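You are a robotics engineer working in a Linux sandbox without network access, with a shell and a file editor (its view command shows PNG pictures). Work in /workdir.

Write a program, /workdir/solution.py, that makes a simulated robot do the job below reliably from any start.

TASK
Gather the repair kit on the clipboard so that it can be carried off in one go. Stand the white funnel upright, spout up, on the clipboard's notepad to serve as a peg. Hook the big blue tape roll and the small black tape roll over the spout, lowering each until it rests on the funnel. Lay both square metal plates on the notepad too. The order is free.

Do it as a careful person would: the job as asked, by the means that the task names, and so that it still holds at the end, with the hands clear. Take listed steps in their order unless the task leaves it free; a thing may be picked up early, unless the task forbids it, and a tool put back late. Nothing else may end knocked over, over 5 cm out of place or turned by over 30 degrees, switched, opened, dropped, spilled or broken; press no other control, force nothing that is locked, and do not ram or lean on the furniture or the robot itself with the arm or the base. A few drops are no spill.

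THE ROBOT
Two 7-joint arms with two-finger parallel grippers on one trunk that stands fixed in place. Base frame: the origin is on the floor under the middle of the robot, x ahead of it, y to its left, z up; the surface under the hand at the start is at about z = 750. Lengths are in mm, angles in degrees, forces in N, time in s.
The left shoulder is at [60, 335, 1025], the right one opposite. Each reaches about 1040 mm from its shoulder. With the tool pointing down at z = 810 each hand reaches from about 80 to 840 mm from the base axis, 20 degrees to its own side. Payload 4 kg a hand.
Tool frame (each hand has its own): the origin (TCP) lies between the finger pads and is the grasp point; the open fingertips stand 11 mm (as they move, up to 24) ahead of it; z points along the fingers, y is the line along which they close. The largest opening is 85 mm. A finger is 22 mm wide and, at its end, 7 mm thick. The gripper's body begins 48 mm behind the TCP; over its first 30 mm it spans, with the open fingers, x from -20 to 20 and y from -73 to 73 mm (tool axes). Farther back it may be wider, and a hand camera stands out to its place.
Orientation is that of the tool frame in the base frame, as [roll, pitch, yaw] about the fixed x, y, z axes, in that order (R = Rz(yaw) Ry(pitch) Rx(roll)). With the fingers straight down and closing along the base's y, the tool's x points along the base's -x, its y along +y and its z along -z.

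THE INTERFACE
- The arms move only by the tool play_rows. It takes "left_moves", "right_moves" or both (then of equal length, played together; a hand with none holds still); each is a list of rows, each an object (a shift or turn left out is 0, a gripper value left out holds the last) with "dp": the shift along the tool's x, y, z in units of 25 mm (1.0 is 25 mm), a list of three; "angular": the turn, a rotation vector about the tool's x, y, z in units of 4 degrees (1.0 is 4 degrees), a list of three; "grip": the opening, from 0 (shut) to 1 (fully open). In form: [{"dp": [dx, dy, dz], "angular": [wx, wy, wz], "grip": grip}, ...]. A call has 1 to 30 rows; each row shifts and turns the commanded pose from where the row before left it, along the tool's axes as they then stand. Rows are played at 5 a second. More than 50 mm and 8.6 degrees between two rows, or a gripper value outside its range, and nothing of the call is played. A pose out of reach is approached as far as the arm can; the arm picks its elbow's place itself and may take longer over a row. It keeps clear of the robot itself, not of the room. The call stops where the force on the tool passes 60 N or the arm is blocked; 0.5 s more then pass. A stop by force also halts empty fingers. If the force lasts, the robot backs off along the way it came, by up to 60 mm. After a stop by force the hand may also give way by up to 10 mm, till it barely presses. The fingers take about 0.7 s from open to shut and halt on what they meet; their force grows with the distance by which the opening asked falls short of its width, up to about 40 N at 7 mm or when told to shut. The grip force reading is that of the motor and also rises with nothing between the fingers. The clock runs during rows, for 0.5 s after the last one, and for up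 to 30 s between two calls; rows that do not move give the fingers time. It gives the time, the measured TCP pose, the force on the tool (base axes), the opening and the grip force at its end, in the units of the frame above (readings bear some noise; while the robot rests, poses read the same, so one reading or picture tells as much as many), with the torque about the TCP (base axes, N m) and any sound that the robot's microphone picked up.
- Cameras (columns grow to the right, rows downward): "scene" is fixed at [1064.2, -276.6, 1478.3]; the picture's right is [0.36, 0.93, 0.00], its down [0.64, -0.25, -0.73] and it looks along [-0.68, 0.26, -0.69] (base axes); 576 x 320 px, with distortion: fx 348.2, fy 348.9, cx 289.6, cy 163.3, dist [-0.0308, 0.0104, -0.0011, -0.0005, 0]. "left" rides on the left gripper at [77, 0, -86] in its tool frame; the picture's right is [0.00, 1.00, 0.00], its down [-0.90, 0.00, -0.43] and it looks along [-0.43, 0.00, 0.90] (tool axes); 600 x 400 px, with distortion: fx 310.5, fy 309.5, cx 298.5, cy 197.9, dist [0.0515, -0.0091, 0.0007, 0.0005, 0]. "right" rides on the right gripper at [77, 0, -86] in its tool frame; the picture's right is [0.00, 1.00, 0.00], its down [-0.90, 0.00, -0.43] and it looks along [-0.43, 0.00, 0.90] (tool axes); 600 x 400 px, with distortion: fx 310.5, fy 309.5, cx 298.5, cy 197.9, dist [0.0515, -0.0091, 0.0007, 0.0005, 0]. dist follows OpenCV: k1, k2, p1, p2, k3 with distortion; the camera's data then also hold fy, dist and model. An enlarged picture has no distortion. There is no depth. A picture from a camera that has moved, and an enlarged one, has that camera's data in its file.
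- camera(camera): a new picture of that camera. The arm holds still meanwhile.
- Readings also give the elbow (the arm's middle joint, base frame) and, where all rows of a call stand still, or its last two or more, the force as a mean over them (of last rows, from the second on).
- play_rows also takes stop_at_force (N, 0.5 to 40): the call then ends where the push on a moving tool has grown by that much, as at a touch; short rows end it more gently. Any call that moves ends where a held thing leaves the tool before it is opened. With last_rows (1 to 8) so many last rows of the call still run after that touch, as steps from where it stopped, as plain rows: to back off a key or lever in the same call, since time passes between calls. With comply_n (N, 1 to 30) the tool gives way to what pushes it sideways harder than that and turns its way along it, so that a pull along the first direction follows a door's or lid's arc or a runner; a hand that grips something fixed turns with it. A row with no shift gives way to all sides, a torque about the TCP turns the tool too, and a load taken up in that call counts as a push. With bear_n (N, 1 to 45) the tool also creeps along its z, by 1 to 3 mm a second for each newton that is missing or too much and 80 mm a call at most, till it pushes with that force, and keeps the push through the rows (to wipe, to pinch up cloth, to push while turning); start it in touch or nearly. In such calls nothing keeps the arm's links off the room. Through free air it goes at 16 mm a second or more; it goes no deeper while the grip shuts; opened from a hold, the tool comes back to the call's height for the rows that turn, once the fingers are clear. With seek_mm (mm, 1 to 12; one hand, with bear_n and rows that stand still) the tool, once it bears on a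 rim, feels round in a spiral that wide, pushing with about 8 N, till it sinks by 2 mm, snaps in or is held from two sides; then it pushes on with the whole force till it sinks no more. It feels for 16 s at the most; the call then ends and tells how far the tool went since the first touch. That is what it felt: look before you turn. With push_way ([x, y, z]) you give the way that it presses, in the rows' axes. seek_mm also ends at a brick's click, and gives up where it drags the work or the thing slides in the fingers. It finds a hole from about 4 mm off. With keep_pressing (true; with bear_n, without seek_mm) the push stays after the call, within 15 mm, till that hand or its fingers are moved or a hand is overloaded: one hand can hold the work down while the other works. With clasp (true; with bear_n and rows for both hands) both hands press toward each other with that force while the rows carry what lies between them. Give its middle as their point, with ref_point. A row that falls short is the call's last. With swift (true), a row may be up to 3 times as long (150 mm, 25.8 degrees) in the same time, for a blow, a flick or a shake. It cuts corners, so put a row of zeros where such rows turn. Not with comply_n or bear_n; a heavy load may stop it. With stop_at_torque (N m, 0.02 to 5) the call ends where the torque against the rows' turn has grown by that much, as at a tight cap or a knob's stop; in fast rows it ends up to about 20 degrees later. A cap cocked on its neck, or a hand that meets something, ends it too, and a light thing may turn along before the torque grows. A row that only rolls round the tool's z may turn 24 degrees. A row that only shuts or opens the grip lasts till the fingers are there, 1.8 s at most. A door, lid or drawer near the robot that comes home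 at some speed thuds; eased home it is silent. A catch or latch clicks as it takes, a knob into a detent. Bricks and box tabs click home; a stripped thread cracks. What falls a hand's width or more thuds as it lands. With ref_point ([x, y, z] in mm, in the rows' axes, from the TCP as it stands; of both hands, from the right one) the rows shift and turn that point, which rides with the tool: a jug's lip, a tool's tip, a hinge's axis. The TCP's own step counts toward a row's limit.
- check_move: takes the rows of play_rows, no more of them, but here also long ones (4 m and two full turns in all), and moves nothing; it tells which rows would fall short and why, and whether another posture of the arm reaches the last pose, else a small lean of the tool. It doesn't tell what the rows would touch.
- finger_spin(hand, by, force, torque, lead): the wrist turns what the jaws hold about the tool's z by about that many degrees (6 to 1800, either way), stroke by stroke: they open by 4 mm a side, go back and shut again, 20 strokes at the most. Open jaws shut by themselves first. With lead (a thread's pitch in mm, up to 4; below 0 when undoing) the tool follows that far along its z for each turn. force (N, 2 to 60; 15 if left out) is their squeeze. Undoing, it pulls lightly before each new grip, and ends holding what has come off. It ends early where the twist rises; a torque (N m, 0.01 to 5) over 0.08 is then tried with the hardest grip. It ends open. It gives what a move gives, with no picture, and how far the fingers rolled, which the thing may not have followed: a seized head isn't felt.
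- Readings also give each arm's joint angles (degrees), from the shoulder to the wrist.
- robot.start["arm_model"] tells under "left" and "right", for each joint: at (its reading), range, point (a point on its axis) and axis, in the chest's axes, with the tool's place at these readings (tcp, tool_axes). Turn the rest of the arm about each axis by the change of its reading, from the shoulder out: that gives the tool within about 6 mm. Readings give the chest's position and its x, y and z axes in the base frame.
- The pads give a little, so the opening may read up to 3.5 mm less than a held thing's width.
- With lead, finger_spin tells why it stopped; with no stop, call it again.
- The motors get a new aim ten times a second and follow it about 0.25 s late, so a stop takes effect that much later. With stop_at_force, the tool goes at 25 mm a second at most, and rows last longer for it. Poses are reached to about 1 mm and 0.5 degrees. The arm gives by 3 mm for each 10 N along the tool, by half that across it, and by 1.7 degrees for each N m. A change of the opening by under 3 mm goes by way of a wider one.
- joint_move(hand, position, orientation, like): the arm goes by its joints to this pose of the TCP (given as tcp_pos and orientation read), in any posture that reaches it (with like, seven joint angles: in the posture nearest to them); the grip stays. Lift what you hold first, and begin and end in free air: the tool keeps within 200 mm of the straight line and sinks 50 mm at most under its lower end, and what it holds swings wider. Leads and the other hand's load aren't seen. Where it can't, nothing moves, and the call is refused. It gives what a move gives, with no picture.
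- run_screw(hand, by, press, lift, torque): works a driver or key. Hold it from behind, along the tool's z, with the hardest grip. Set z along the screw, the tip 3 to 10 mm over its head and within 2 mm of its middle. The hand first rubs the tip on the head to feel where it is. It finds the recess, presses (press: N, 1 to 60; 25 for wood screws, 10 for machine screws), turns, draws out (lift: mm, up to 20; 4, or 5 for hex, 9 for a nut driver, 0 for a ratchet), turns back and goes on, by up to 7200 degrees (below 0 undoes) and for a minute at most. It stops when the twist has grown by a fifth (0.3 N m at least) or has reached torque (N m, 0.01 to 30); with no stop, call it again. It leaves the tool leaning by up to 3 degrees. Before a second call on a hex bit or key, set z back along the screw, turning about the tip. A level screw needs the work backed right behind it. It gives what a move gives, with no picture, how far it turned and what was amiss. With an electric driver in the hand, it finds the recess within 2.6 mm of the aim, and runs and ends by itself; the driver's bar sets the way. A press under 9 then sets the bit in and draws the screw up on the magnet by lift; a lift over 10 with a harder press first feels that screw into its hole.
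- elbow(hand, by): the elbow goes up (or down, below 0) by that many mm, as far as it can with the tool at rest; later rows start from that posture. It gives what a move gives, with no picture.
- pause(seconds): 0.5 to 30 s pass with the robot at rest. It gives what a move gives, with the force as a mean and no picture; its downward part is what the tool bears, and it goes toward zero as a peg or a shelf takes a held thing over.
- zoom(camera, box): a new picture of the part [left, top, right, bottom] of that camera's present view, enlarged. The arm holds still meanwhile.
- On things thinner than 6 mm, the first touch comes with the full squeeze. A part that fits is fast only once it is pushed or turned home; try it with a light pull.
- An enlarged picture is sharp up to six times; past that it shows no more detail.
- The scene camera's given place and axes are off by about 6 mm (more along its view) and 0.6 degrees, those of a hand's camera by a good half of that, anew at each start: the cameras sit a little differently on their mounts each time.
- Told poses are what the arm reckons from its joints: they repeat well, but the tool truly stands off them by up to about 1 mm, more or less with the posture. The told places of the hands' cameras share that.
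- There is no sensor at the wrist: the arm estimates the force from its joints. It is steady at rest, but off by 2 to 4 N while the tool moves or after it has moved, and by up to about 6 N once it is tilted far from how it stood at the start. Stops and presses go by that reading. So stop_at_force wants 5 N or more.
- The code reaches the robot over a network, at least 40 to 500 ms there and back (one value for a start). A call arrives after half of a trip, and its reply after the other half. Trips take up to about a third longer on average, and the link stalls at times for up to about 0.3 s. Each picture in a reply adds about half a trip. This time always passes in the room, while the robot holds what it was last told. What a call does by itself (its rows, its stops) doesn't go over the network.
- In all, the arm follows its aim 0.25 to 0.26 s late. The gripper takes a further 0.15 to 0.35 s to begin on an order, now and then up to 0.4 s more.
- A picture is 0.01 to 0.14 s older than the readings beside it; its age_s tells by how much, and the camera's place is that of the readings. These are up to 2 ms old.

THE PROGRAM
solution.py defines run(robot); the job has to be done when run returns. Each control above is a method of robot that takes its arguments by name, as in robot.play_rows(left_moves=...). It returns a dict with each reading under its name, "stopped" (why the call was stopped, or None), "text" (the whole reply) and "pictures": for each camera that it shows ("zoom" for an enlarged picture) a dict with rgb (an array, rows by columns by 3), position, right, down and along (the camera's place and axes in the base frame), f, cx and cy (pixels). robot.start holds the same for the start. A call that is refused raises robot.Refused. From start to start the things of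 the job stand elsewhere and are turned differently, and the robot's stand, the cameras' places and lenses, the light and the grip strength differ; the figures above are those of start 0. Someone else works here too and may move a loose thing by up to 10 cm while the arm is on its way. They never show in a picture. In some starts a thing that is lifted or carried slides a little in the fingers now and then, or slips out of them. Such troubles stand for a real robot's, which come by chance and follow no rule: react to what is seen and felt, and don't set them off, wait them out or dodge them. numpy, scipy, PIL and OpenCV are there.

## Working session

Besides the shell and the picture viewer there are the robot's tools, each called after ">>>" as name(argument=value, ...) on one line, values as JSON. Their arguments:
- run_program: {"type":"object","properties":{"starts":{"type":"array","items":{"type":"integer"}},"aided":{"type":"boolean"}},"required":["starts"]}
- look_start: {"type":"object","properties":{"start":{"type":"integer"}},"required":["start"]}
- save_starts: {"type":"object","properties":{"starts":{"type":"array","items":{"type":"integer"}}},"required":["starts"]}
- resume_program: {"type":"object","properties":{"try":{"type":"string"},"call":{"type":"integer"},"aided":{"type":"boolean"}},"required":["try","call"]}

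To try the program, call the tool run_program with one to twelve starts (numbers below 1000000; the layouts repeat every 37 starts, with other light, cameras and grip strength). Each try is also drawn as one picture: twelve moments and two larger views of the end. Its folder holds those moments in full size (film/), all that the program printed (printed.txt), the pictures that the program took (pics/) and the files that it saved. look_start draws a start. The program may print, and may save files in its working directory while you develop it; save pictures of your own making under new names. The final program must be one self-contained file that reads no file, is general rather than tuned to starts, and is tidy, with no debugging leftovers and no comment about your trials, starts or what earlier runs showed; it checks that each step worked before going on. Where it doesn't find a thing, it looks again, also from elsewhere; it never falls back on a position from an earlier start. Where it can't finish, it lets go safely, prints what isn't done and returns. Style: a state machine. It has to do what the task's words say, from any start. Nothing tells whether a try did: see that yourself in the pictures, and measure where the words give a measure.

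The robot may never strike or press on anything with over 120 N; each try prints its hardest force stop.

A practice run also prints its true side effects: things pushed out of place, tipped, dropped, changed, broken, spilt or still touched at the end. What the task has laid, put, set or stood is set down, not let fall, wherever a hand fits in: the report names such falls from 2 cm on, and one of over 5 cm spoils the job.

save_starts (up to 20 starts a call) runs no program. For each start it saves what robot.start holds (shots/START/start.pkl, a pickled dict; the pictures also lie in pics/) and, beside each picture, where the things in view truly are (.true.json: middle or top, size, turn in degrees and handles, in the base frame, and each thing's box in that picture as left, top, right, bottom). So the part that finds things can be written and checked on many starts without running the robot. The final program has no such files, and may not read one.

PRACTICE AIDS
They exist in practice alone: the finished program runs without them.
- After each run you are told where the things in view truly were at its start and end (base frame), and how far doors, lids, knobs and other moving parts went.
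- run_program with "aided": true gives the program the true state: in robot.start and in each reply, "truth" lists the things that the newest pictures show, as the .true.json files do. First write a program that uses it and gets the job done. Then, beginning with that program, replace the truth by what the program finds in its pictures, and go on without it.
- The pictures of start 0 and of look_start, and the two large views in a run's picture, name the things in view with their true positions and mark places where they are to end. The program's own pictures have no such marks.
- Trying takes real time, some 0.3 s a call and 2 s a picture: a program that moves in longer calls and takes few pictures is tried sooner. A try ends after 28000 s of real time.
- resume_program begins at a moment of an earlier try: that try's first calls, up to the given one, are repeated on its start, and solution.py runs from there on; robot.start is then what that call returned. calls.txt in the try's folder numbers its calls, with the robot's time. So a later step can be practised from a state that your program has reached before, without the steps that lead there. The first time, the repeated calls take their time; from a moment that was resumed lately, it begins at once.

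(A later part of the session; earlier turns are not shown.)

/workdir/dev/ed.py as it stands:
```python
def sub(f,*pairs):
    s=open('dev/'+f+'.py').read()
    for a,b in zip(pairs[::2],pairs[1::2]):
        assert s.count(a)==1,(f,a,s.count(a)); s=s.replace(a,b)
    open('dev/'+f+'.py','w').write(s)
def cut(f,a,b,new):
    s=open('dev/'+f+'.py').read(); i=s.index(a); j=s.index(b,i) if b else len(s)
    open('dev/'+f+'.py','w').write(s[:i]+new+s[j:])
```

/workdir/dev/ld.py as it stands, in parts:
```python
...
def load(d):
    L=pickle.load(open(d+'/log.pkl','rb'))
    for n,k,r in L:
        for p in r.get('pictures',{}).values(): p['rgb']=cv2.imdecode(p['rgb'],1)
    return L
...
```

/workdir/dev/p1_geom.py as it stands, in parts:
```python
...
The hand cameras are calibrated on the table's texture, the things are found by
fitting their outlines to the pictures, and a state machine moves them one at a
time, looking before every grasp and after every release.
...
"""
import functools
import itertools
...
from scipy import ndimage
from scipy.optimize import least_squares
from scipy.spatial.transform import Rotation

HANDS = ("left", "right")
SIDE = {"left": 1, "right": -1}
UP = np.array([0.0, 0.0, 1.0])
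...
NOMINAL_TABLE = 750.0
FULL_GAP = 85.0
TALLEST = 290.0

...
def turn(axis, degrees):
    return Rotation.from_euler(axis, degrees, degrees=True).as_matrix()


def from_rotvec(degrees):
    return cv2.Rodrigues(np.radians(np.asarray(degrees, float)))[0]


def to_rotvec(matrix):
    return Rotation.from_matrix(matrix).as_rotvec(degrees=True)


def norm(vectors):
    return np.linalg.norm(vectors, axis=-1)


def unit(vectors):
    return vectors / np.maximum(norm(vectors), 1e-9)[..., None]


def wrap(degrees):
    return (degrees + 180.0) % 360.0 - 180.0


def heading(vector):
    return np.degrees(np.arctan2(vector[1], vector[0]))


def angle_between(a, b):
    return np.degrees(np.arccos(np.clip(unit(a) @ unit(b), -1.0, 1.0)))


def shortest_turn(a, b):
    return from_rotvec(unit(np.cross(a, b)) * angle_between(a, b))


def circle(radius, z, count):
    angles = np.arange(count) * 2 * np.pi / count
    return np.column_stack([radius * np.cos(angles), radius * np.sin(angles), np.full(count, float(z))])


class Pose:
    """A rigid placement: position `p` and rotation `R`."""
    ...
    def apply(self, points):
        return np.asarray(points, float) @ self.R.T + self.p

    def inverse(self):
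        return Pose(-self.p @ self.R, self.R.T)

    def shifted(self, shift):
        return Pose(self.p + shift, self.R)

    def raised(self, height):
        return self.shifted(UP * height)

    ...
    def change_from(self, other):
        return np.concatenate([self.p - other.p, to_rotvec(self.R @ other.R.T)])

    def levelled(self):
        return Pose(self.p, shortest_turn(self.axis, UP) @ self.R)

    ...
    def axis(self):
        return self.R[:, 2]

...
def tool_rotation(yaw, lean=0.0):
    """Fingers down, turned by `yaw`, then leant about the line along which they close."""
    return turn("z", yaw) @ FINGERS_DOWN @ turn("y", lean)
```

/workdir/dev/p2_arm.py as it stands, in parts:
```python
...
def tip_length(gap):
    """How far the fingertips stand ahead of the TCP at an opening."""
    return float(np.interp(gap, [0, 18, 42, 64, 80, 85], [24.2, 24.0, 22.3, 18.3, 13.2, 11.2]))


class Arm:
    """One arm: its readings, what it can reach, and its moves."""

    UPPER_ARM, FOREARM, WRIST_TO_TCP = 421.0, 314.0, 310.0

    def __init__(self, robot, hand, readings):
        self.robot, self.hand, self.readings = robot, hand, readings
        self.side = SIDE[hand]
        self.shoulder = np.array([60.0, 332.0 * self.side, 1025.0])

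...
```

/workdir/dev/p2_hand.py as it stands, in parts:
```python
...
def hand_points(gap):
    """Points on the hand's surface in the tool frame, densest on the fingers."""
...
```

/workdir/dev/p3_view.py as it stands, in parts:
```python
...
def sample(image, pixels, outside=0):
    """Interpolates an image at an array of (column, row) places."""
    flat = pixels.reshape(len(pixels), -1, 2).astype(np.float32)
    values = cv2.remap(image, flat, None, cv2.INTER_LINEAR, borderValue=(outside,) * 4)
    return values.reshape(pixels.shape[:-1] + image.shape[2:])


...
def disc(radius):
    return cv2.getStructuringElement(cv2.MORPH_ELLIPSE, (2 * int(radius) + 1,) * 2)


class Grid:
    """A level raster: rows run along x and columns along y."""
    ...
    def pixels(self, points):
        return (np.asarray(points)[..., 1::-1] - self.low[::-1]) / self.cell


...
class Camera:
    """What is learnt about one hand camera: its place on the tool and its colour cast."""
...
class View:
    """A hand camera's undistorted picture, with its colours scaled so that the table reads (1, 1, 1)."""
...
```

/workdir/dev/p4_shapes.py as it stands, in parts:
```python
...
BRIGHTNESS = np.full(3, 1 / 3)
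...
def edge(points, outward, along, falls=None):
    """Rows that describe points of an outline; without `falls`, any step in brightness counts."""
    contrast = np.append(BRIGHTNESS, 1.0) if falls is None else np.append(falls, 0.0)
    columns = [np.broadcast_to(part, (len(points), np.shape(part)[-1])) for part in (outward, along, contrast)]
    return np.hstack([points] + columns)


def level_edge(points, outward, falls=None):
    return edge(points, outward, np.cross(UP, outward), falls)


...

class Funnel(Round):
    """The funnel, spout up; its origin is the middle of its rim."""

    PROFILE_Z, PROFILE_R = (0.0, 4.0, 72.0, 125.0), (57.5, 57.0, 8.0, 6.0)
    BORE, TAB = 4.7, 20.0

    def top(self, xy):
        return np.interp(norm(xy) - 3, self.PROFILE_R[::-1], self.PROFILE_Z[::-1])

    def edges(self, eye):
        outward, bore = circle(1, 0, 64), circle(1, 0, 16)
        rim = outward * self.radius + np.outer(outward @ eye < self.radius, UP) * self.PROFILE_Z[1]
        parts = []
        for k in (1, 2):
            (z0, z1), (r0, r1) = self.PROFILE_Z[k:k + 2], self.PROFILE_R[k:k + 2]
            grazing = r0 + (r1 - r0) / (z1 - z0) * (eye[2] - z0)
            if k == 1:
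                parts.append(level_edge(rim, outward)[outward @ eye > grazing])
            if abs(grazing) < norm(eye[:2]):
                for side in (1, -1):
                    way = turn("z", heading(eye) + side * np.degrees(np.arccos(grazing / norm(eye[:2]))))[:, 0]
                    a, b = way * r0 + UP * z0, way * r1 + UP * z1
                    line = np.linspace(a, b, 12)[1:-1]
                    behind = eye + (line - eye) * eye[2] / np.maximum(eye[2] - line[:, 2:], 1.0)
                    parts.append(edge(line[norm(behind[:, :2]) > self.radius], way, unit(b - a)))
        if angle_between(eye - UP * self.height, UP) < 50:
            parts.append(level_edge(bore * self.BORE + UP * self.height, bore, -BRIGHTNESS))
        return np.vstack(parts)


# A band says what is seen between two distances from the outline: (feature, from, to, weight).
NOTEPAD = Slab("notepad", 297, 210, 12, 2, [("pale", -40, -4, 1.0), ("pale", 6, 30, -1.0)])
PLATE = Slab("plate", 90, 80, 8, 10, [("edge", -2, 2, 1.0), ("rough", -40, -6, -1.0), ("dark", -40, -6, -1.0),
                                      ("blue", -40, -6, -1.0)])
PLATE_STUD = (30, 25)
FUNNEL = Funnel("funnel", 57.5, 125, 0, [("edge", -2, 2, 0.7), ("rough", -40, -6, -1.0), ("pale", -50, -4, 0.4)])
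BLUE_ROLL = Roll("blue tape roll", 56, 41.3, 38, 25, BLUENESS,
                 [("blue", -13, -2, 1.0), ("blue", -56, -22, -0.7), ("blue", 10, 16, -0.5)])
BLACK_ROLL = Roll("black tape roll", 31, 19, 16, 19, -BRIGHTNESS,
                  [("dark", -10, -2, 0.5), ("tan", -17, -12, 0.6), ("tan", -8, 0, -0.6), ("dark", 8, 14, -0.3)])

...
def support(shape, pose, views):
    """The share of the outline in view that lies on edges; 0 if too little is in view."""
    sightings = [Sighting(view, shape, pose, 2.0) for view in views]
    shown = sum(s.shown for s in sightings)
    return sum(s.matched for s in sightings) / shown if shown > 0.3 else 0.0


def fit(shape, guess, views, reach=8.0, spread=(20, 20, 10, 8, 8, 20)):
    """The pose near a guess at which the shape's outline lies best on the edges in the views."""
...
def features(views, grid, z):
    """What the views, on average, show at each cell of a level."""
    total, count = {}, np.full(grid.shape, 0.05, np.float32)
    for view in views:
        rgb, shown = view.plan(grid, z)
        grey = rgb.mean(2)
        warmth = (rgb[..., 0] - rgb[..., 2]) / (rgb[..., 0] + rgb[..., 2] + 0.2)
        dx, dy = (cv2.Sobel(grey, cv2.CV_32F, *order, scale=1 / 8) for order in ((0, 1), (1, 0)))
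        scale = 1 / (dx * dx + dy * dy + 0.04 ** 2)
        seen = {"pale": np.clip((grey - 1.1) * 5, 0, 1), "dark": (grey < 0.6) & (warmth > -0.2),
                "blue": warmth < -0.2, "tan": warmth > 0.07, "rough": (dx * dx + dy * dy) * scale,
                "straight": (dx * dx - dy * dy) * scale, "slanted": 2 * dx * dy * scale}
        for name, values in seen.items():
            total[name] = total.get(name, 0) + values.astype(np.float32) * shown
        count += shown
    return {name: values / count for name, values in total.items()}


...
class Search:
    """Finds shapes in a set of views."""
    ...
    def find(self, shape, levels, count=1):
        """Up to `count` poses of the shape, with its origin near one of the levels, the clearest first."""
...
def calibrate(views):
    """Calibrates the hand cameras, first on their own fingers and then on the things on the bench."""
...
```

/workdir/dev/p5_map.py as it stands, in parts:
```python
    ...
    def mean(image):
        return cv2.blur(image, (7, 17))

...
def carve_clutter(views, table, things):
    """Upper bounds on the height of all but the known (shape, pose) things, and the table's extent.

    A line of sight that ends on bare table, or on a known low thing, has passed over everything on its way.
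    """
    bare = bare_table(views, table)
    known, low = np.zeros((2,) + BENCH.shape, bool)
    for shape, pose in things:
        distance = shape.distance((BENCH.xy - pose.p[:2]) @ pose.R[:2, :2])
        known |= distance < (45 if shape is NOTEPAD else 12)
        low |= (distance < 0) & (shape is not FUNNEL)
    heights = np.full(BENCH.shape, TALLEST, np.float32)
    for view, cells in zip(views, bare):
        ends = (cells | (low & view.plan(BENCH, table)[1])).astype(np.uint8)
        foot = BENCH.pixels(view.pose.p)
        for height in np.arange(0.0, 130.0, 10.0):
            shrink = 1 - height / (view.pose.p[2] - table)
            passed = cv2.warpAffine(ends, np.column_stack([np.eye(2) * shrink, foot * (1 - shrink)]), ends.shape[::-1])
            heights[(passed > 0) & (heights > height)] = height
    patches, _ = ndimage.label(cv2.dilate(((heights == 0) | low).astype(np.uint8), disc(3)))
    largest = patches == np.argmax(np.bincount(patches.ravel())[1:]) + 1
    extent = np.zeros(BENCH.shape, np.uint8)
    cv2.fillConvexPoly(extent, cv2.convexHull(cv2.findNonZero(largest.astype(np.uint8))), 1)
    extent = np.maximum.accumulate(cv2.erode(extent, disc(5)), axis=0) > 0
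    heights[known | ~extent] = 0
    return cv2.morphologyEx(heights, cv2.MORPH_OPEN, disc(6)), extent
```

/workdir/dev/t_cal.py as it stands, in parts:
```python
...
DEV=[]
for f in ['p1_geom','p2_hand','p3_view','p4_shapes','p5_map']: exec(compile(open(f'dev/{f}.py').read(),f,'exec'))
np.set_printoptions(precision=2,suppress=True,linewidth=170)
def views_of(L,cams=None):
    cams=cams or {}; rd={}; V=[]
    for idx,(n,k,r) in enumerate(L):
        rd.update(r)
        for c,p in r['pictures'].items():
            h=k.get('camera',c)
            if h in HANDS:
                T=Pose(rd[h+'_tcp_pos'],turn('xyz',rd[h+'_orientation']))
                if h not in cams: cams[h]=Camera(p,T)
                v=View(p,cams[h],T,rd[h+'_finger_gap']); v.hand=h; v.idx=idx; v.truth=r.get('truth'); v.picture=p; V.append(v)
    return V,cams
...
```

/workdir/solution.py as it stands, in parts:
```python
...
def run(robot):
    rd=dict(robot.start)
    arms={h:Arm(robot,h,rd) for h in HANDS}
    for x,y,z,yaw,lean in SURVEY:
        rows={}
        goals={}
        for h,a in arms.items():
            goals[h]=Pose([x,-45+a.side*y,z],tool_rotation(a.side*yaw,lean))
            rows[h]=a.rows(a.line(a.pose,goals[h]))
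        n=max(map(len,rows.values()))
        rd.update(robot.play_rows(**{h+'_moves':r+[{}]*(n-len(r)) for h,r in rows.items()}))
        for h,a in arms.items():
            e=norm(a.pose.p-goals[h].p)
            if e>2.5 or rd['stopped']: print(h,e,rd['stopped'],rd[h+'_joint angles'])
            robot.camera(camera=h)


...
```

View /workdir/pics/a.png

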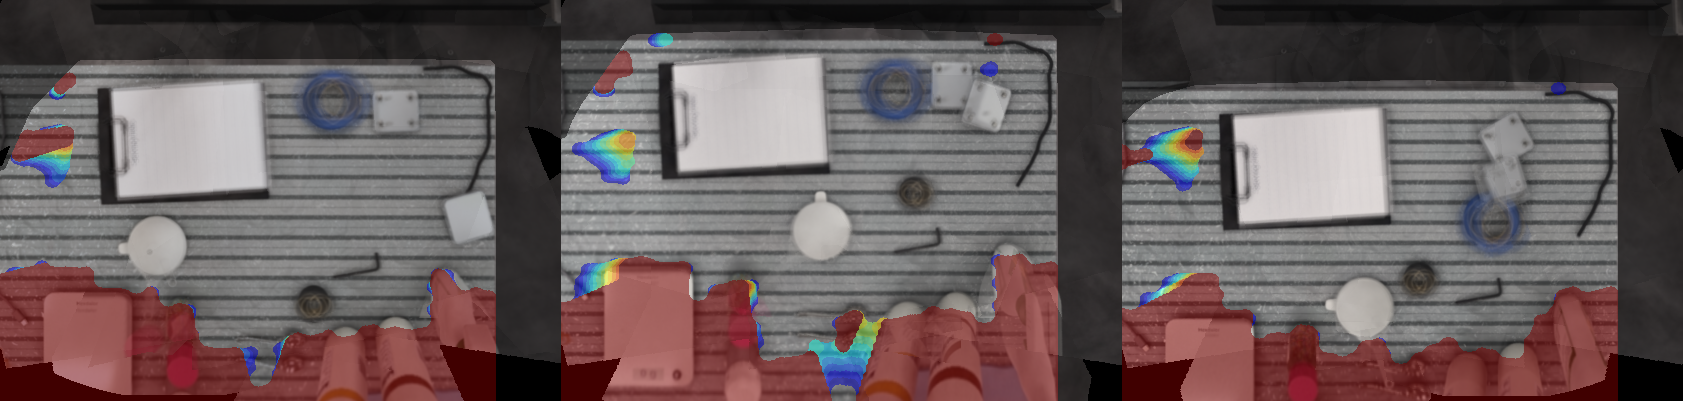

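```bash
cd /workdir; rm dev/p2_arm.py; python3 - <<'E'
import sys; sys.path.insert(0,'dev')
from ed import *
sub('p1_geom','import functools','import enum\nimport functools','from scipy.optimize import least_squares\n','')
cut('p4_shapes','class Funnel(Round)','# A band says','''class Funnel(Round):
    """The funnel, spout up; its origin is the middle of its rim."""

    PROFILE_Z, PROFILE_R = (0.0, 5.0, 72.0, 125.0), (57.5, 57.5, 8.0, 6.0)
    TAB = 20.0

    def top(self, xy):
        return np.interp(norm(xy), self.PROFILE_R[::-1], self.PROFILE_Z[::-1])

    def seat(self, roll):
        """The height above the rim of the top of a roll that rests on the cone."""
        return self.top(np.array([roll.hole, 0.0])) + roll.height

    def edges(self, eye):
        outward = circle(1, 0, 64)
        rim = outward * self.radius + np.outer(outward @ eye < self.radius, UP) * self.PROFILE_Z[1]
        parts = [SPOUT_HOLE.edges(eye)] if angle_between(eye - UP * self.height, UP) < 50 else []
        for k in (1, 2):
            (z0, z1), (r0, r1) = self.PROFILE_Z[k:k + 2], self.PROFILE_R[k:k + 2]
            grazing = r0 + (r1 - r0) / (z1 - z0) * (eye[2] - z0)
            if k == 1:
                parts.append(level_edge(rim, outward)[outward @ eye > grazing])
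            if abs(grazing) < norm(eye[:2]):
                for side in (1, -1):
                    way = turn("z", heading(eye) + side * np.degrees(np.arccos(grazing / norm(eye[:2]))))[:, 0]
                    a, b = way * r0 + UP * z0, way * r1 + UP * z1
                    line = np.linspace(a, b, 12)[1:-1]
                    behind = eye + (line - eye) * eye[2] / np.maximum(eye[2] - line[:, 2:], 1.0)
                    parts.append(edge(line[norm(behind[:, :2]) > self.radius], way, unit(b - a)))
        return np.vstack(parts)


class SpoutHole:
    """The dark opening at the spout's end, which shows even when the rolls hide the rest of the funnel."""

    rim = circle(4.7, Funnel.PROFILE_Z[-1], 16)

    def edges(self, _eye):
        return level_edge(self.rim, circle(1, 0, 16), -BRIGHTNESS)


SPOUT_HOLE = SpoutHole()

''')
sub('p5_map','''    for shape, pose in things:
        distance = shape.distance((BENCH.xy - pose.p[:2]) @ pose.R[:2, :2])
        known |= distance < (45 if shape is NOTEPAD else 12)
        low |= (distance < 0) & (shape is not FUNNEL)
''','''    for thing in things:
        distance = thing.distance(BENCH.xy)
        known |= distance < (45 if thing.shape is NOTEPAD else 10)
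        low |= (distance < 0) & (thing.shape is not FUNNEL) & (thing.pose.p[2] < table + 35)
''','the known (shape, pose) things','the known things')
E
cat > dev/p6_bench.py <<'E'
class Clearance:
    """Tells how far points are, sideways, from anything that stands as high as they do."""

    LEVELS = np.concatenate([np.arange(2.0, 40.0, 3.0), np.arange(40.0, 160.0, 10.0), [TALLEST + 1]])

    def __init__(self, heights, table):
        self.table = table
        layers = [(heights > level).astype(np.uint8) for level in self.LEVELS]
        distances = [cv2.distanceTransform(1 - solid, cv2.DIST_L2, 5) - cv2.distanceTransform(solid, cv2.DIST_L2, 5)
                     for solid in layers]
        self.distances = np.minimum(distances, 100) * BENCH.cell

    def of(self, points):
        layer = np.searchsorted(self.LEVELS[1:], points[:, 2] - self.table)
        column, row = np.clip(BENCH.pixels(points) + 0.5, 0, np.array(BENCH.shape[::-1]) - 1).astype(int).T
        return float(self.distances[layer, row, column].min())


# ----------------------------------------------------------------- the bench

class Setback(Exception):
    """A step did not work; the state machine recovers and looks again."""


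class Thing:
    """A shape and where it was last seen."""

    def __init__(self, shape, pose):
        self.shape, self.pose = shape, pose

    def local(self, points):
        return (points[..., :2] - self.pose.p[:2]) @ np.linalg.inv(self.pose.R[:2, :2]).T

    def distance(self, points):
        return self.shape.distance(self.local(points))

    def top(self, points):
        local = self.local(points)
        return self.pose.p[2] + local @ self.pose.R[2, :2] + self.shape.top(local)

    def covers(self, other):
        rim = self.pose.apply(self.shape.rim)
        over = rim[other.distance(rim) < -3]
        return len(over) > 0 and np.mean(over[:, 2] - other.top(over)) > 3


class Bench:
    """What a survey has found: the notepad, the things of the kit, and the room left between all else."""

    PAD_TOP = 16.0
    CLIP_REACH = -122.0

    def __init__(self, views):
        search = Search(views)
        pads = search.find(NOTEPAD, [NOMINAL_TABLE + 18])
        if not pads:
            raise Setback("the notepad is not in sight")
        self.pad = Thing(NOTEPAD, self.clip_end_first(pads[0].levelled(), search))
        self.table = self.pad.pose.p[2] - self.PAD_TOP
        self.things = [Thing(shape, pose)
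                       for shape, levels, count in ((PLATE, (9, 18, 28), 2), (BLUE_ROLL, (28, 48, 70), 1),
                                                    (BLACK_ROLL, (18, 35, 48, 98), 1), (FUNNEL, (0, 18), 1))
                       for pose in search.find(shape, [NOMINAL_TABLE + z for z in levels], count)]
        self.find_funnel_under_rolls(views)
        clutter, self.extent = carve_clutter(views, self.table, self.things + [self.pad])
        cables = search.features(NOMINAL_TABLE + 3)["black"] > 0.5
        self.clutter = np.maximum(cv2.dilate(clutter, disc(6)), 6.0 * (cables & self.extent))
        for thing in self.things:
            self.clutter[thing.distance(BENCH.xy) < (0 if thing.shape is PLATE else 6)] = 0

    @staticmethod
    def clip_end_first(pose, search):
        """Turns the notepad's pose so that its x points away from the clip, where the dark board juts out."""
        dark = search.features(NOMINAL_TABLE + 18)["dark"]
        ends = [np.linspace((x, -90, 0), (x, 90, 0), 20) for x in (-163, 163)]
        behind, ahead = sample(dark, search.grid.pixels(pose.apply(ends))).mean(1)
        return pose if behind >= ahead else pose @ Pose((0, 0, 0), turn("z", 180))

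    def find_funnel_under_rolls(self, views):
        for roll in self.all(BLACK_ROLL) + self.all(BLUE_ROLL):
            if not self.all(FUNNEL) and roll.pose.p[2] > self.table + 48:
                guess = Pose(roll.pose.p - UP * FUNNEL.seat(roll.shape))
                pose = fit(SPOUT_HOLE, guess, views, reach=5.0, spread=(10, 10, 10, 0.1, 0.1, 1))
                if support(SPOUT_HOLE, pose, views) > 0.5:
                    self.things.append(Thing(FUNNEL, pose))

    def all(self, shape):
        return [thing for thing in self.things if thing.shape is shape]

    def clearance(self, without=None):
        heights = self.clutter.copy()
        along, across = np.moveaxis(self.pad.local(BENCH.xy), -1, 0)
        heights[(np.abs(along + 150) < 30) & (np.abs(across) < 58)] = 32.0
        for thing in self.things + [self.pad]:
            if thing is not without:
                cells = thing.distance(BENCH.xy) < 0
                heights[cells] = np.maximum(heights[cells], thing.top(BENCH.xy[cells]) - self.table)
        return Clearance(heights, self.table)

    def margin_on_pad(self, shape, pose):
        """How far inside the notepad's free area a shape lies."""
        rim = pose.apply(shape.rim)
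        return min(-self.pad.distance(rim).max(), self.pad.local(rim)[:, 0].min() - self.CLIP_REACH)

    def in_place(self, thing):
        """Whether a thing is where the job wants it."""
        pose = thing.pose
        height = pose.p[2] - self.pad.pose.p[2]
        if thing.shape is FUNNEL:
            return self.margin_on_pad(FUNNEL, pose) > 2 and abs(height) < 6 and pose.tilt < 5
        pegs = [funnel for funnel in self.all(FUNNEL) if self.in_place(funnel)]
        if thing.shape is PLATE:
            leaves_room = bool(pegs) or self.pad.local(pose.p)[0] > 75
            return self.margin_on_pad(PLATE, pose) > 1 and 4 < height < 17.5 and pose.tilt < 4 and leaves_room
        return any(norm(peg.local(pose.p)) < 0.6 * thing.shape.hole and abs(height - FUNNEL.seat(thing.shape)) < 12
                   for peg in pegs)

    def undone(self):
        """What the job still lacks, in words."""
        return [f"{shape.name} {wish}"
                for shape, count, wish in ((PLATE, 2, "on the notepad"), (FUNNEL, 1, "upright on the notepad"),
                                           (BLUE_ROLL, 1, "over the spout"), (BLACK_ROLL, 1, "over the spout"))
                for _ in range(count - sum(map(self.in_place, self.all(shape))))]

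    def movable(self):
        """The things that are not in place yet and lie under nothing else, in the order of work."""
        return [thing for shape in (PLATE, FUNNEL, BLUE_ROLL, BLACK_ROLL) for thing in self.all(shape)
                if not self.in_place(thing) and not any(o.covers(thing) for o in self.things if o is not thing)]

    def targets(self, thing):
        """The poses at which a thing would be in place, each with a cost."""
        shape = thing.shape
        if isinstance(shape, Roll):
            return [(0.0, Pose(np.append(peg.pose.p[:2], self.pad.pose.p[2] + FUNNEL.seat(shape)), turn("z", yaw)))
                    for peg in self.all(FUNNEL) if self.in_place(peg) for yaw in range(0, 360, 20)]
        if shape is PLATE:
            spots, yaws, room = [(0, 92, -50), (0, 92, 50)], range(0, 360, 90), 3.0
        else:
            spots, yaws, room = [(0, -37, 0), (2, -40, -30), (2, -40, 30)], range(0, 360, 20), 10.0
        others = [other for other in self.things if other is not thing]
        poses = [(cost, self.pad.pose @ Pose((x, y, shape.origin_height), turn("z", yaw)))
                 for cost, x, y in spots for yaw in yaws]
        return [(cost, pose) for cost, pose in poses
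                if all(other.distance(pose.apply(np.vstack([shape.rim, 0.5 * shape.rim]))).min() > room
                       for other in others)]

    def free_spots(self, thing):
        """Poses on the bare table, within reach of both hands, where a thing may be put in between."""
        clearance = self.clearance(without=thing)
        places = [(x, y, self.table) for x in range(420, 640, 20) for y in range(-120, 160, 20)]
        room, (x, y, _) = max((clearance.of(np.array([place])), place) for place in places
                              if norm(thing.pose.p - place) > 50)
        return [(0.0, Pose((x, y, self.table + thing.shape.origin_height), turn("z", yaw)))
                for yaw in range(0, 360, 30) if room > thing.shape.radius]


E
cat > dev/p7_arm.py <<'E'
# ---------------------------------------------------------------------- arms

def excess(value, easy, limit):
    """A cost that is 0 up to `easy`, 1 at `limit` and prohibitive beyond."""
    share = (value - easy) / (limit - easy)
    return max(share, 0.0) ** 2 if share <= 1 else IMPOSSIBLE


class Arm:
    """One arm: its readings, what it can reach, and its moves."""

    UPPER_ARM, FOREARM, WRIST_TO_TCP = 421.0, 314.0, 310.0

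    def __init__(self, robot, hand, readings):
        self.robot, self.hand, self.readings = robot, hand, readings
        self.side = SIDE[hand]
        self.shoulder = np.array([60.0, 332.0 * self.side, 1025.0])
        self.camera = Camera(robot.start["pictures"][hand], self.pose)

    @property
    def pose(self):
        return Pose(self.readings[self.hand + "_tcp_pos"], turn("xyz", self.readings[self.hand + "_orientation"]))

    @property
    def gap(self):
        return self.readings[self.hand + "_finger_gap"]

    @property
    def joints(self):
        return self.readings[self.hand + "_joint angles"]

    def posture(self, pose):
        """With the elbow up: the wrist's distance from the shoulder, its bend, and the yaw at mid-roll."""
        wrist = pose.p - self.WRIST_TO_TCP * pose.axis - self.shoulder
        reach, outward = norm(wrist), unit(wrist[:2])
        cosine = (self.FOREARM ** 2 + reach ** 2 - self.UPPER_ARM ** 2) / (2 * self.FOREARM * reach)
        dip = np.arccos(np.clip(cosine, -1, 1)) - np.arcsin(wrist[2] / reach)
        bend = -np.sin(dip) * (pose.axis[:2] @ outward) - np.cos(dip) * pose.axis[2]
        sideways = pose.axis[1] * outward[0] - pose.axis[0] * outward[1]
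        skew = np.degrees(np.arctan2(sideways * np.sin(dip), max(bend, 0.3)))
        return reach, bend, heading(outward) + 180.0 - 20.0 * self.side - skew

    def strain(self, pose):
        """A cost for a pose near the end of the arm's reach, a straight wrist or the wrist's stop."""
        reach, bend, middle = self.posture(pose)
        return (excess(reach, 680, 727) + excess(reach, 350, 270) + excess(bend, 0.4, 0.1)
                + excess(abs(wrap(split(pose)[0] - middle)), 110, 155))

    def present_yaw(self):
        """The tool's yaw, on the side of the wrist's stop that the last joint reads."""
        expected = self.posture(self.pose)[2] + self.side * (20.0 - self.joints[6])
        return expected + wrap(split(self.pose)[0] - expected)

    def yaw_for(self, pose):
        middle = self.posture(pose)[2]
        return middle + wrap(split(pose)[0] - middle)

    def rows(self, path):
        steps = [a.inverse() @ b for a, b in zip([self.pose] + path, path)]
        return [{"dp": (s.p / 25.0).tolist(), "angular": (to_rotvec(s.R) / 4.0).tolist()} for s in steps]

    def play(self, rows, **options):
        """Plays rows; returns why they were stopped, if they were."""
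        for first in range(0, len(rows), MOST_ROWS):
            moves = {self.hand + "_moves": rows[first:first + MOST_ROWS]}
            self.readings.update(self.robot.play_rows(**moves, **options))
            if self.readings["stopped"]:
                return self.readings["stopped"]
        return None

    def is_at(self, goal):
        miss = goal.change_from(self.pose)
        return norm(miss[:3]) < 6 and norm(miss[3:]) < 3

    def follow(self, path):
        stopped = self.play(self.rows(path) + [STILL])
        if stopped or not self.is_at(path[-1]):
            raise Setback(stopped or f"the {self.hand} arm fell short of its goal")

    def move(self, goal, step=30.0):
        self.follow(line(self.pose, goal, step))

    def feel(self, goal):
        """Goes slowly toward a pose; returns whether it was stopped on the way."""
        return self.play(self.rows(line(self.pose, goal, 3.0)), stop_at_force=TOUCH) is not None

    def grip(self, gap):
        self.play([{"grip": min(gap / FULL_GAP, 1.0)}])

    def look(self):
        picture = self.robot.camera(camera=self.hand)["pictures"][self.hand]
        return View(picture, self.camera, self.pose, self.gap)

    def travel(self, goal, clearance, load=None):
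        """Goes to a pose over all that stands between; `load` are the points of a held thing in the tool frame."""
        start, hand = self.pose, hand_points(round(self.gap))
        body, headroom, step = (hand, 25.0, 35.0) if load is None else (np.vstack([hand, load]), 14.0, 25.0)
        berth = min([headroom + 8] + [clearance.of(end.raised(30).apply(body)) - 3 for end in (start, goal)])
        spin = self.yaw_for(goal) - self.present_yaw()

        def lift(pose):
            points = pose.apply(body)
            return next(rise for rise in itertools.count(0, 8)
                        if clearance.of(points + UP * (rise - headroom)) >= berth)

        ways = [line(start, goal, step, spin)]
        for shift in circle(90, 0, 8):
            via = start.shifted(shift)
            ways.append(line(start, via, step) + line(via, goal, step, spin))
        best_cost, best = np.inf, None
        for way in sorted(ways, key=len):
            if 0.2 * len(way) < best_cost:
                way = [start] + way
                lifts = ndimage.maximum_filter1d([lift(pose) for pose in way], 3)
                way = [pose.raised(rise) for pose, rise in zip(way, lifts)]
                cost = 0.2 * len(way) + 0.03 * lifts.max() + min(max(map(self.strain, way[1:])), 30)
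                if cost < best_cost:
                    best_cost, best = cost, way
        corners = [start] + best + [goal]
        self.follow([pose for a, b in zip(corners, corners[1:]) for pose in line(a, b, step + 5, turn_step=8.4)])


E
cat >> dev/p1_geom.py <<'E'
def split(pose):
    """A tool pose's yaw, and its lean from straight down as a rotation vector in the tool's axes."""
    x, z = pose.R[:, 0], pose.axis
    yaw = heading(x[2] / (z[2] - 1) * z - x)
    down = -pose.R[2]
    return yaw, unit(np.array([down[1], -down[0], 0.0])) * angle_between(z, -UP)


def line(start, goal, step, spin=None, turn_step=7.5):
    """Tool poses along a straight way; the yaw changes by `spin`, or the short way round."""
    (yaw, lean), (last_yaw, last_lean) = split(start), split(goal)
    spin = wrap(last_yaw - yaw) if spin is None else spin
    count = int(max(norm(goal.p - start.p) / step, (abs(spin) + norm(last_lean - lean)) / turn_step)) + 1
    return [Pose(start.p + t * (goal.p - start.p),
                 tool_rotation(yaw + t * spin) @ from_rotvec(lean + t * (last_lean - lean)))
            for t in np.arange(1, count + 1) / count]


E
sed -i 's/^TALLEST = 290.0/TALLEST = 290.0\nTOUCH = 7.0\nMOST_ROWS = 30\nSTILL = {}\nIMPOSSIBLE = 1000.0/' dev/p1_geom.py
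cat > dev/p8_job.py <<'E'
# ------------------------------------------------------------------ planning

class Grasp:
    """A way to hold a shape: the tool's pose in the shape's frame, with the openings before and during the hold."""

    def __init__(self, pinch, depth, yaw, lean, width, opening, cost):
        rotation = tool_rotation(yaw, lean)
        corner_drop = 11.0 * abs(rotation[2, 0])
        ahead = (depth / 2 - corner_drop) / -rotation[2, 2] - tip_length(width)
        self.tool = Pose(np.array(pinch) + ahead * rotation[:, 2], rotation)
        self.depth, self.width, self.opening, self.cost = depth, width, opening, cost


@functools.lru_cache(maxsize=None)
def grasps(shape):
    """Plates are held across, the funnel by its spout, the small roll from outside and the big one by its wall."""
    yaws = range(0, 360, 20)
    if shape is PLATE:
        return [Grasp((x, 0, -3), 6, yaw, lean, 80, FULL_GAP, (x / 14) ** 2 + abs(lean) / 6)
                for x in (0, -8, 8, -16, 16, -24, 24) for yaw in (0, 180) for lean in (0, -6, 6, -12, 12, -20, 20)]
    if shape is FUNNEL:
        return [Grasp((0, 0, 102), 40, yaw, lean, 14, 45, abs(lean) / 40)
                for yaw in yaws for lean in (0, -15, 15, -28, 28)]
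    if shape is BLACK_ROLL:
        return [Grasp((0, 0, -8), 16, yaw, lean, 62, 80, abs(lean) / 40)
                for yaw in yaws for lean in (0, -15, 15, -28, 28)]
    # The hand has to lean, or its linkage would come down on the spout.
    return [Grasp(turn("z", yaw) @ (0, y, -10), 20, yaw, lean, 18, 40, 0.3 * (lean < 0))
            for yaw in yaws for y in (-47, 47) for lean in (-27, 27)]


def crowding(clearance, tool, gap):
    """A cost for the hand being near, or in, something; only its fingertips may come very close."""
    points = hand_points(gap)
    tips = points[:, 2] > -15
    room = min(3 * clearance.of(tool.apply(points[tips])), clearance.of(tool.apply(points[~tips])))
    return 8 * np.exp(-room / 10) if room > 0 else 8 - 0.8 * room


class Plan:
    """Which arm takes a thing, with which grasp, and the pose at which it is to be set down."""

    def __init__(self, cost, thing, arm, grasp, target):
        self.cost, self.thing, self.arm, self.grasp, self.target = cost, thing, arm, grasp, target

    @property
    def pick(self):
        return self.thing.pose @ self.grasp.tool


def best_target(arm, tool, hold, gap, targets, clearance, limit=IMPOSSIBLE):
    """The cheapest (cost, target) for a thing that is held at `tool`, if one costs less than the limit."""
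    best = limit, None
    for cost, target in targets:
        place = target @ hold
        cost += arm.strain(place)
        if cost < best[0]:
            spin = arm.yaw_for(place) - arm.yaw_for(tool)
            cost += abs(spin) / 100 + arm.strain(place.raised(110 if target.p[2] > NOMINAL_TABLE + 50 else 40))
            if cost < best[0]:
                cost += crowding(clearance, place, gap)
            if cost < best[0]:
                cost += max(map(arm.strain, line(tool.raised(40), place.raised(40), 100, spin, turn_step=25)))
            if cost < best[0]:
                best = cost, target
    return best


def best_plan(bench, thing, targets, arms, failed):
    """The cheapest plan that takes a thing to one of the targets, away from tool poses that have failed."""
    clearance = bench.clearance(without=thing)
    picks = []
    for arm, grasp in itertools.product(arms, grasps(thing.shape)):
        tool = thing.pose @ grasp.tool
        cost = grasp.cost + arm.strain(tool) + arm.strain(tool.raised(grasp.depth + 25))
        if cost < IMPOSSIBLE:
            cost += crowding(clearance, tool, grasp.opening)
            cost += sum(3 * np.exp(-(norm(tool.change_from(other)) / 12) ** 2) for other in failed)
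            picks.append((cost, arm, grasp, tool))
    best = None
    for cost, arm, grasp, tool in sorted(picks, key=lambda pick: pick[0]):
        limit = (best.cost if best else IMPOSSIBLE) - cost
        if limit > 0:
            more, target = best_target(arm, tool, grasp.tool, grasp.width, targets, clearance, limit)
            if target:
                best = Plan(cost + more, thing, arm, grasp, target)
    return best


# --------------------------------------------------------- the state machine

class State(enum.Enum):
    SURVEY = enum.auto()
    CHOOSE = enum.auto()
    APPROACH = enum.auto()
    GRASP = enum.auto()
    CARRY = enum.auto()
    LOWER = enum.auto()
    RELEASE = enum.auto()
    VERIFY = enum.auto()
    RECOVER = enum.auto()
    FINISH = enum.auto()
    DONE = enum.auto()


class Job:
    """Each state is the method of its name, and returns the next state."""

    MOST_SETBACKS, MOST_STEPS = 14, 300
    # x, distance from the bench's middle line, z, yaw and lean for the left hand; mirrored for the right.
    SURVEY_POSES = ((420, 250, 1090, 20, 0), (580, 150, 1090, 70, 12), (540, 250, 1090, 170, 22),
                    (600, 260, 1085, 265, 6))
    REST = (300, 470, 1120, 190, 0)
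    MIDDLE_LINE = -45.0

    def __init__(self, robot):
        self.robot = robot
        self.readings = dict(robot.start)
        self.arms = [Arm(robot, hand, self.readings) for hand in HANDS]
        self.first_views = [View(robot.start["pictures"][arm.hand], arm.camera, arm.pose, arm.gap)
                            for arm in self.arms]
        self.bench = self.plan = self.hold = None
        self.surveyed = False
        self.setbacks = 0
        self.failed = []

    def run(self):
        state = State.SURVEY
        for steps in itertools.count():
            if state is State.DONE:
                return
            if state is not State.FINISH and (self.setbacks > self.MOST_SETBACKS or steps > self.MOST_STEPS):
                state = State.FINISH
            try:
                state = getattr(self, state.name.lower())()
            except (Setback, self.robot.Refused) as trouble:
                print(f"{state.name.lower()}: {trouble}")
                self.setbacks += 1
                state = State.RECOVER

    # Helpers

    def station(self, arm, x, y, z, yaw, lean):
        return Pose((x, self.MIDDLE_LINE + arm.side * y, z), tool_rotation(arm.side * yaw, lean))

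    def go_aloft(self, arm, station):
        """Takes an empty hand to a station high above the bench."""
        goal = self.station(arm, *station)
        if arm.is_at(goal):
            return
        if self.bench:
            arm.travel(goal, self.bench.clearance())
        else:
            arm.follow(line(arm.pose, goal, 45, arm.yaw_for(goal) - arm.present_yaw()))

    def holding(self):
        return self.hold is not None and -6 < self.plan.arm.gap - self.plan.grasp.width < 4

    def track(self, thing, views):
        """Updates a thing's pose from close views; returns how far it has moved."""
        pose = fit(thing.shape, thing.pose, views, reach=5.0, spread=(10, 10, 0.5, 0.3, 0.3, 10))
        DEV.append(("track " + thing.shape.name, 0, support(thing.shape, pose, views), pose))  #DEV
        if support(thing.shape, pose, views) < 0.65:
            around = Grid(thing.pose.p[:2] - 220, thing.pose.p[:2] + 220, BENCH.cell)
            twins = [other for other in self.bench.all(thing.shape) if other is not thing]
            found = Search(views, around).find(thing.shape, [thing.pose.p[2]], 1 + len(twins))
            found = [pose for pose in found if all(norm(pose.p - twin.pose.p) > 20 for twin in twins)]
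            if not found:
                raise Setback(f"the {thing.shape.name} is not where it was expected")
            pose = found[0]
            if isinstance(thing.shape, Round):
                pose = Pose(pose.p, shortest_turn(thing.pose.axis, pose.axis) @ thing.pose.R)
        moved = norm(pose.change_from(thing.pose))
        thing.pose = pose
        return moved

    def inspect_load(self):
        """Checks that the thing is still held and measures how it sits in the fingers."""
        arm, shape = self.plan.arm, self.plan.thing.shape
        if not self.holding():
            raise Setback(f"the {shape.name} has left the fingers")
        view = arm.look()
        pose = fit(shape, arm.pose @ self.hold.inverse(), [view], reach=6.0, spread=(5, 5, 5, 4, 4, 4))
        DEV.append(("held " + shape.name, 0, support(shape, pose, [view]), pose))  #DEV
        if support(shape, pose, [view]) > 0.5:
            self.hold = pose.inverse() @ arm.pose
        return view

    def let_go(self):
        """Lowers whatever is held until it rests, opens the fingers and takes the hand up."""
        if self.hold is None:
            return
        arm = self.plan.arm
        if arm.gap > 4:
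            arm.feel(arm.pose.raised(self.bench.table + 8 - arm.pose.p[2]))
            arm.grip(arm.gap + 12)
        self.hold = None
        arm.move(arm.pose.raised(60))

    # States

    def survey(self):
        """Looks at the whole bench from several places, a little different after every setback."""
        views = self.first_views
        angle = 2.4 * self.setbacks
        change = np.array([20 * np.cos(angle) - 20, 25 * np.sin(angle), 0, 10 * np.sin(angle), 0])
        for station in self.SURVEY_POSES:
            for arm in sorted(self.arms, key=lambda arm: arm.side * arm.pose.p[1]):
                self.go_aloft(arm, station + change)
                if arm.gap < FULL_GAP - 2:
                    arm.grip(FULL_GAP)
            views = views + [arm.look() for arm in self.arms]
        if self.first_views:
            calibrate(views)
            self.first_views = []
        self.bench = Bench(views)
        self.surveyed = True
        return State.CHOOSE

    def choose(self):
        """Plans the next transfer: into place if that can be done, else to a free spot on the table."""
        bench = self.bench
        if not bench.undone():
            return State.FINISH if self.surveyed else State.SURVEY
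        for thing in bench.movable():
            self.plan = best_plan(bench, thing, bench.targets(thing), self.arms, self.failed)
            if self.plan:
                return State.APPROACH
        if not self.surveyed:
            return State.SURVEY
        raise Setback("no way to get: " + ", ".join(bench.undone()))

    def approach(self):
        """Brings the open hand just above the thing, looking twice on the way."""
        plan, arm = self.plan, self.plan.arm
        self.surveyed = False
        for other in self.arms:
            if other is not arm:
                self.go_aloft(other, self.REST)
        arm.travel((plan.pick @ Pose((0, 0, -50))).raised(plan.grasp.depth + 35), self.bench.clearance())
        if self.track(plan.thing, [arm.look()]) > 10:
            return State.CHOOSE
        arm.move(plan.pick.shifted(plan.thing.pose.axis * (plan.grasp.depth + 22)))
        if self.track(plan.thing, [arm.look()]) > 10:
            return State.CHOOSE
        return State.GRASP

    def grasp(self):
        """Feels down around the thing, shuts the fingers and lifts it off."""
        plan, arm, thing = self.plan, self.plan.arm, self.plan.thing
        up = thing.pose.axis
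        if abs(arm.gap - plan.grasp.opening) > 3:
            arm.grip(plan.grasp.opening)
        above = plan.pick.shifted(up * (plan.grasp.depth + 8))
        arm.move(above)
        if thing.shape is PLATE:
            # The fingertips find the table, then leave room to grow as they shut.
            arm.feel(plan.pick.shifted(-8 * up))
            arm.move(arm.pose.shifted(3 * up))
        else:
            arm.feel(plan.pick)
        if (arm.pose.p - plan.pick.p) @ up < 0.4 * plan.grasp.depth:
            arm.grip(0)
            self.hold = thing.pose.inverse() @ arm.pose
            if self.holding():
                arm.move(arm.pose.raised(20), step=10)
                return State.CARRY
            self.hold = None
            arm.grip(plan.grasp.opening)
        self.failed.append(plan.pick)
        arm.move(above.raised(20))
        raise Setback(f"the fingers did not get round the {thing.shape.name}")

    def carry(self):
        """Takes the thing to just above its target; a roll goes above the spout."""
        plan, shape = self.plan, self.plan.thing.shape
        self.inspect_load()
        clearance = self.bench.clearance(without=plan.thing)
        underside = np.vstack([shape.rim * k for k in (1.0, 0.7, 0.4, 0.1)]) - UP * shape.origin_height
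        rise = next(rise for rise in itertools.count(15, 4)
                    if clearance.of(plan.target.raised(rise - 10).apply(underside)) > 0)
        plan.arm.travel(plan.target.raised(rise) @ self.hold, clearance, self.hold.inverse().apply(underside))
        return State.LOWER

    def lower(self):
        """Lines the thing up with its target and lowers it until it rests."""
        plan, arm, shape = self.plan, self.plan.arm, self.plan.thing.shape
        height = (arm.pose @ self.hold.inverse()).p[2] - plan.target.p[2]
        self.inspect_load()
        place = plan.target @ self.hold
        arm.move(place.raised(height))
        touched = arm.feel(place.raised(-8))
        short = arm.pose.p[2] - place.p[2]
        print("   lower", touched, round(short, 1))  #DEV
        if not self.holding():
            raise Setback(f"the {shape.name} has left the fingers")
        return State.RELEASE

    def release(self):
        """Opens the fingers a little and draws the hand straight up."""
        plan, arm = self.plan, self.plan.arm
        plan.thing.pose = Pose(plan.target.p, plan.target.R)
        if plan.thing.shape is PLATE:
            plan.thing.pose = arm.pose @ self.hold.inverse()
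        arm.grip(plan.grasp.width + (7 if plan.thing.shape is BLUE_ROLL else 14))
        self.hold = None
        arm.move(arm.pose.raised(plan.grasp.depth + 15), step=8)
        return State.VERIFY

    def verify(self):
        """Looks at where the thing has come to rest."""
        plan, arm = self.plan, self.plan.arm
        arm.move(arm.pose.raised(90 if isinstance(plan.thing.shape, Roll) else 25))
        if arm.gap < FULL_GAP - 2:
            arm.grip(FULL_GAP)
        view = arm.look()
        self.track(plan.thing, [view])
        return State.CHOOSE

    def recover(self):
        self.let_go()
        return State.SURVEY

    def finish(self):
        """Takes the hands away and reports."""
        try:
            self.let_go()
            for arm in sorted(self.arms, key=lambda arm: arm.side * arm.pose.p[1]):
                self.go_aloft(arm, self.REST)
        except (Setback, self.robot.Refused) as trouble:
            print(f"finish: {trouble}")
        undone = self.bench.undone() if self.bench else ["anything, as the notepad was not found"]
        print("Not done: " + "; ".join(undone) if undone else "The repair kit is gathered on the clipboard.")
        return State.DONE


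def run(robot):
    Job(robot).run()
E
cat > dev/rec.py <<'E'


# ---- dev recorder
import pickle as _pk, time as _tm, builtins as _b, traceback as _tb
DEV=[]
np.set_printoptions(precision=1,suppress=True,linewidth=170)
_out=[]
def _log(*a): _out.append(' '.join(map(str,a)))
def print(*a):
    _log(*a)
    if not str(a[0]).startswith(' '): _b.print(' '.join(map(str,a))[:130])
class _Rec:
    def __init__(s,robot):
        s._r=robot; s.start=robot.start; s.Refused=robot.Refused; s.log=[('start',{},s._pack(robot.start))]
    def _pack(s,r):
        r=dict(r); r.pop('text',None)
        r['pictures']={c:{**p,'rgb':cv2.imencode('.png',p['rgb'])[1]} for c,p in r.get('pictures',{}).items()}
        return r
    def __getattr__(s,n):
        f=getattr(s._r,n)
        def g(**k):
            r=f(**k); s.log.append((n,k,s._pack(r))); return r
        return g
def _wrap(name):
    f=getattr(Job,name)
    def g(s):
        DEV.clear(); t=_tm.process_time(); _log('>',name,'call',len(s.robot.log),'t',s.readings['time_s'])
        try: return f(s)
        finally:
            for n,sc,b,p in DEV:
                if name!='survey' or b>.5: _log('     ',n,sc,round(b,2),p.p,'tilt %.1f'%p.tilt)
            s.robot.log[-1][2].setdefault('dev',[]).extend((n,sc,b,p.p,p.R) for n,sc,b,p in DEV)
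            if name=='survey' and s.bench:
                _log('   table',round(s.bench.table,1),[a.camera.mount.change_from(a.camera.told_mount) for a in s.arms])
                for th in s.bench.things: _log('   *',th.shape.name,th.pose.p,'tilt %.1f'%th.pose.tilt,s.bench.in_place(th))
            if name=='choose' and s.plan:
                p=s.plan; _log('   plan',p.thing.shape.name,p.arm.hand,'cost %.1f'%p.cost,p.grasp.tool.p,'yaw %.0f'%split(p.pick)[0],split(p.pick)[1],'->',p.target.p,'yaw %.0f'%split(p.target@p.grasp.tool)[0],'cpu %.1f'%(_tm.process_time()-t))
            if name in('grasp','lower') and s.plan: _log('   gap',s.plan.arm.gap,s.plan.arm.joints,None if s.hold is None else (s.plan.grasp.tool.inverse()@s.hold).change_from(Pose([0,0,0])))
    setattr(Job,name,g)
for _s in State:
    if hasattr(Job,_s.name.lower()): _wrap(_s.name.lower())
_run=run
def run(robot):
    r=_Rec(robot)
    try: _run(r)
    except Exception: _log(_tb.format_exc()); raise
    finally: _pk.dump(r.log,open('log.pkl','wb')); open('dev.txt','w').write('\n'.join(_out)+'\n')
E
cat > dev/mk.sh <<'E'
cd /workdir
if [ "$1" = final ]; then cat dev/p[1-9]*.py | grep -v '#DEV' > solution.py; else cat dev/p[1-9]*.py dev/rec.py > solution.py; fi
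python3 -c "import solution"
E
sed -i 's/"blue": warmth < -0.2, "tan"/"black": grey < 0.38, "blue": warmth < -0.2, "tan"/' dev/p4_shapes.py
sh dev/mk.sh
cat > dev/t5.py <<'E'
import sys; sys.path.insert(0,'.')
from t_cal import *
import solution as S
L=load(sys.argv[1])
class R: start=L[0][2]
rd=dict(R.start); arms={h:S.Arm(R,h,rd) for h in HANDS}; V=[]
for n,k,r in L:
    rd.update(r)
    for c,p in r['pictures'].items():
        if c in arms: a=arms[c]; V.append(S.View(p,a.camera,a.pose,a.gap))
S.calibrate(V); t=time.time(); B=S.Bench(V); print(time.time()-t,B.undone())
for i in range(5):
    th=B.movable()[0]; t=time.time(); p=S.best_plan(B,th,B.targets(th),arms.values(),[])
    print(p.thing.shape.name,th.pose.p,p.arm.hand,'cost %.1f'%p.cost,p.grasp.tool.p,'yaw %.0f'%S.split(p.pick)[0],S.split(p.pick)[1],'->',p.target.p,'yaw %.0f'%S.split(p.target@p.grasp.tool)[0],'%.1f s'%(time.time()-t))
    assert norm(S.line(p.arm.pose,p.pick,30)[-1].change_from(p.pick))<1e-3
    th.pose=p.target
print(B.undone())
E
python3 dev/t5.py runs/005_start28
```

```text
7.093688249588013 ['plate on the notepad', 'plate on the notepad', 'funnel upright on the notepad', 'blue tape roll over the spout', 'black tape roll over the spout']
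plate [517.9 118.3 776.6] right cost 0.1 [0.  0.  7.2] yaw -74 [-10.9  -6.7   0. ] -> [ 433.  -170.7  774.1] yaw -87 0.1 s
plate [437.9 127.  757.4] right cost 0.7 [0.  0.  7.2] yaw -61 [ 0.  -1.2  0. ] -> [ 532.8 -164.6  774.1] yaw -87 0.1 s
funnel [ 770.4 -156.1  752.5] right cost 1.6 [ -3.2   1.2 108.4] yaw -20 [  1.3 -24.8   0. ] -> [ 490.8 -296.4  766.1] yaw -47 0.1 s
blue tape roll [596.1  97.7 775.6] left cost 25.3 [36.5 30.7  6.4] yaw 120 [-0.  26.8  0. ] -> [ 490.8 -296.4  822.5] yaw 120 0.3 s
black tape roll [713.5 -46.4 768.9] left cost 1.8 [-1.3  7.1  5.6] yaw 99 [ 2.8 29.4  0. ] -> [ 490.8 -296.4  846.3] yaw 100 0.3 s
[]
```

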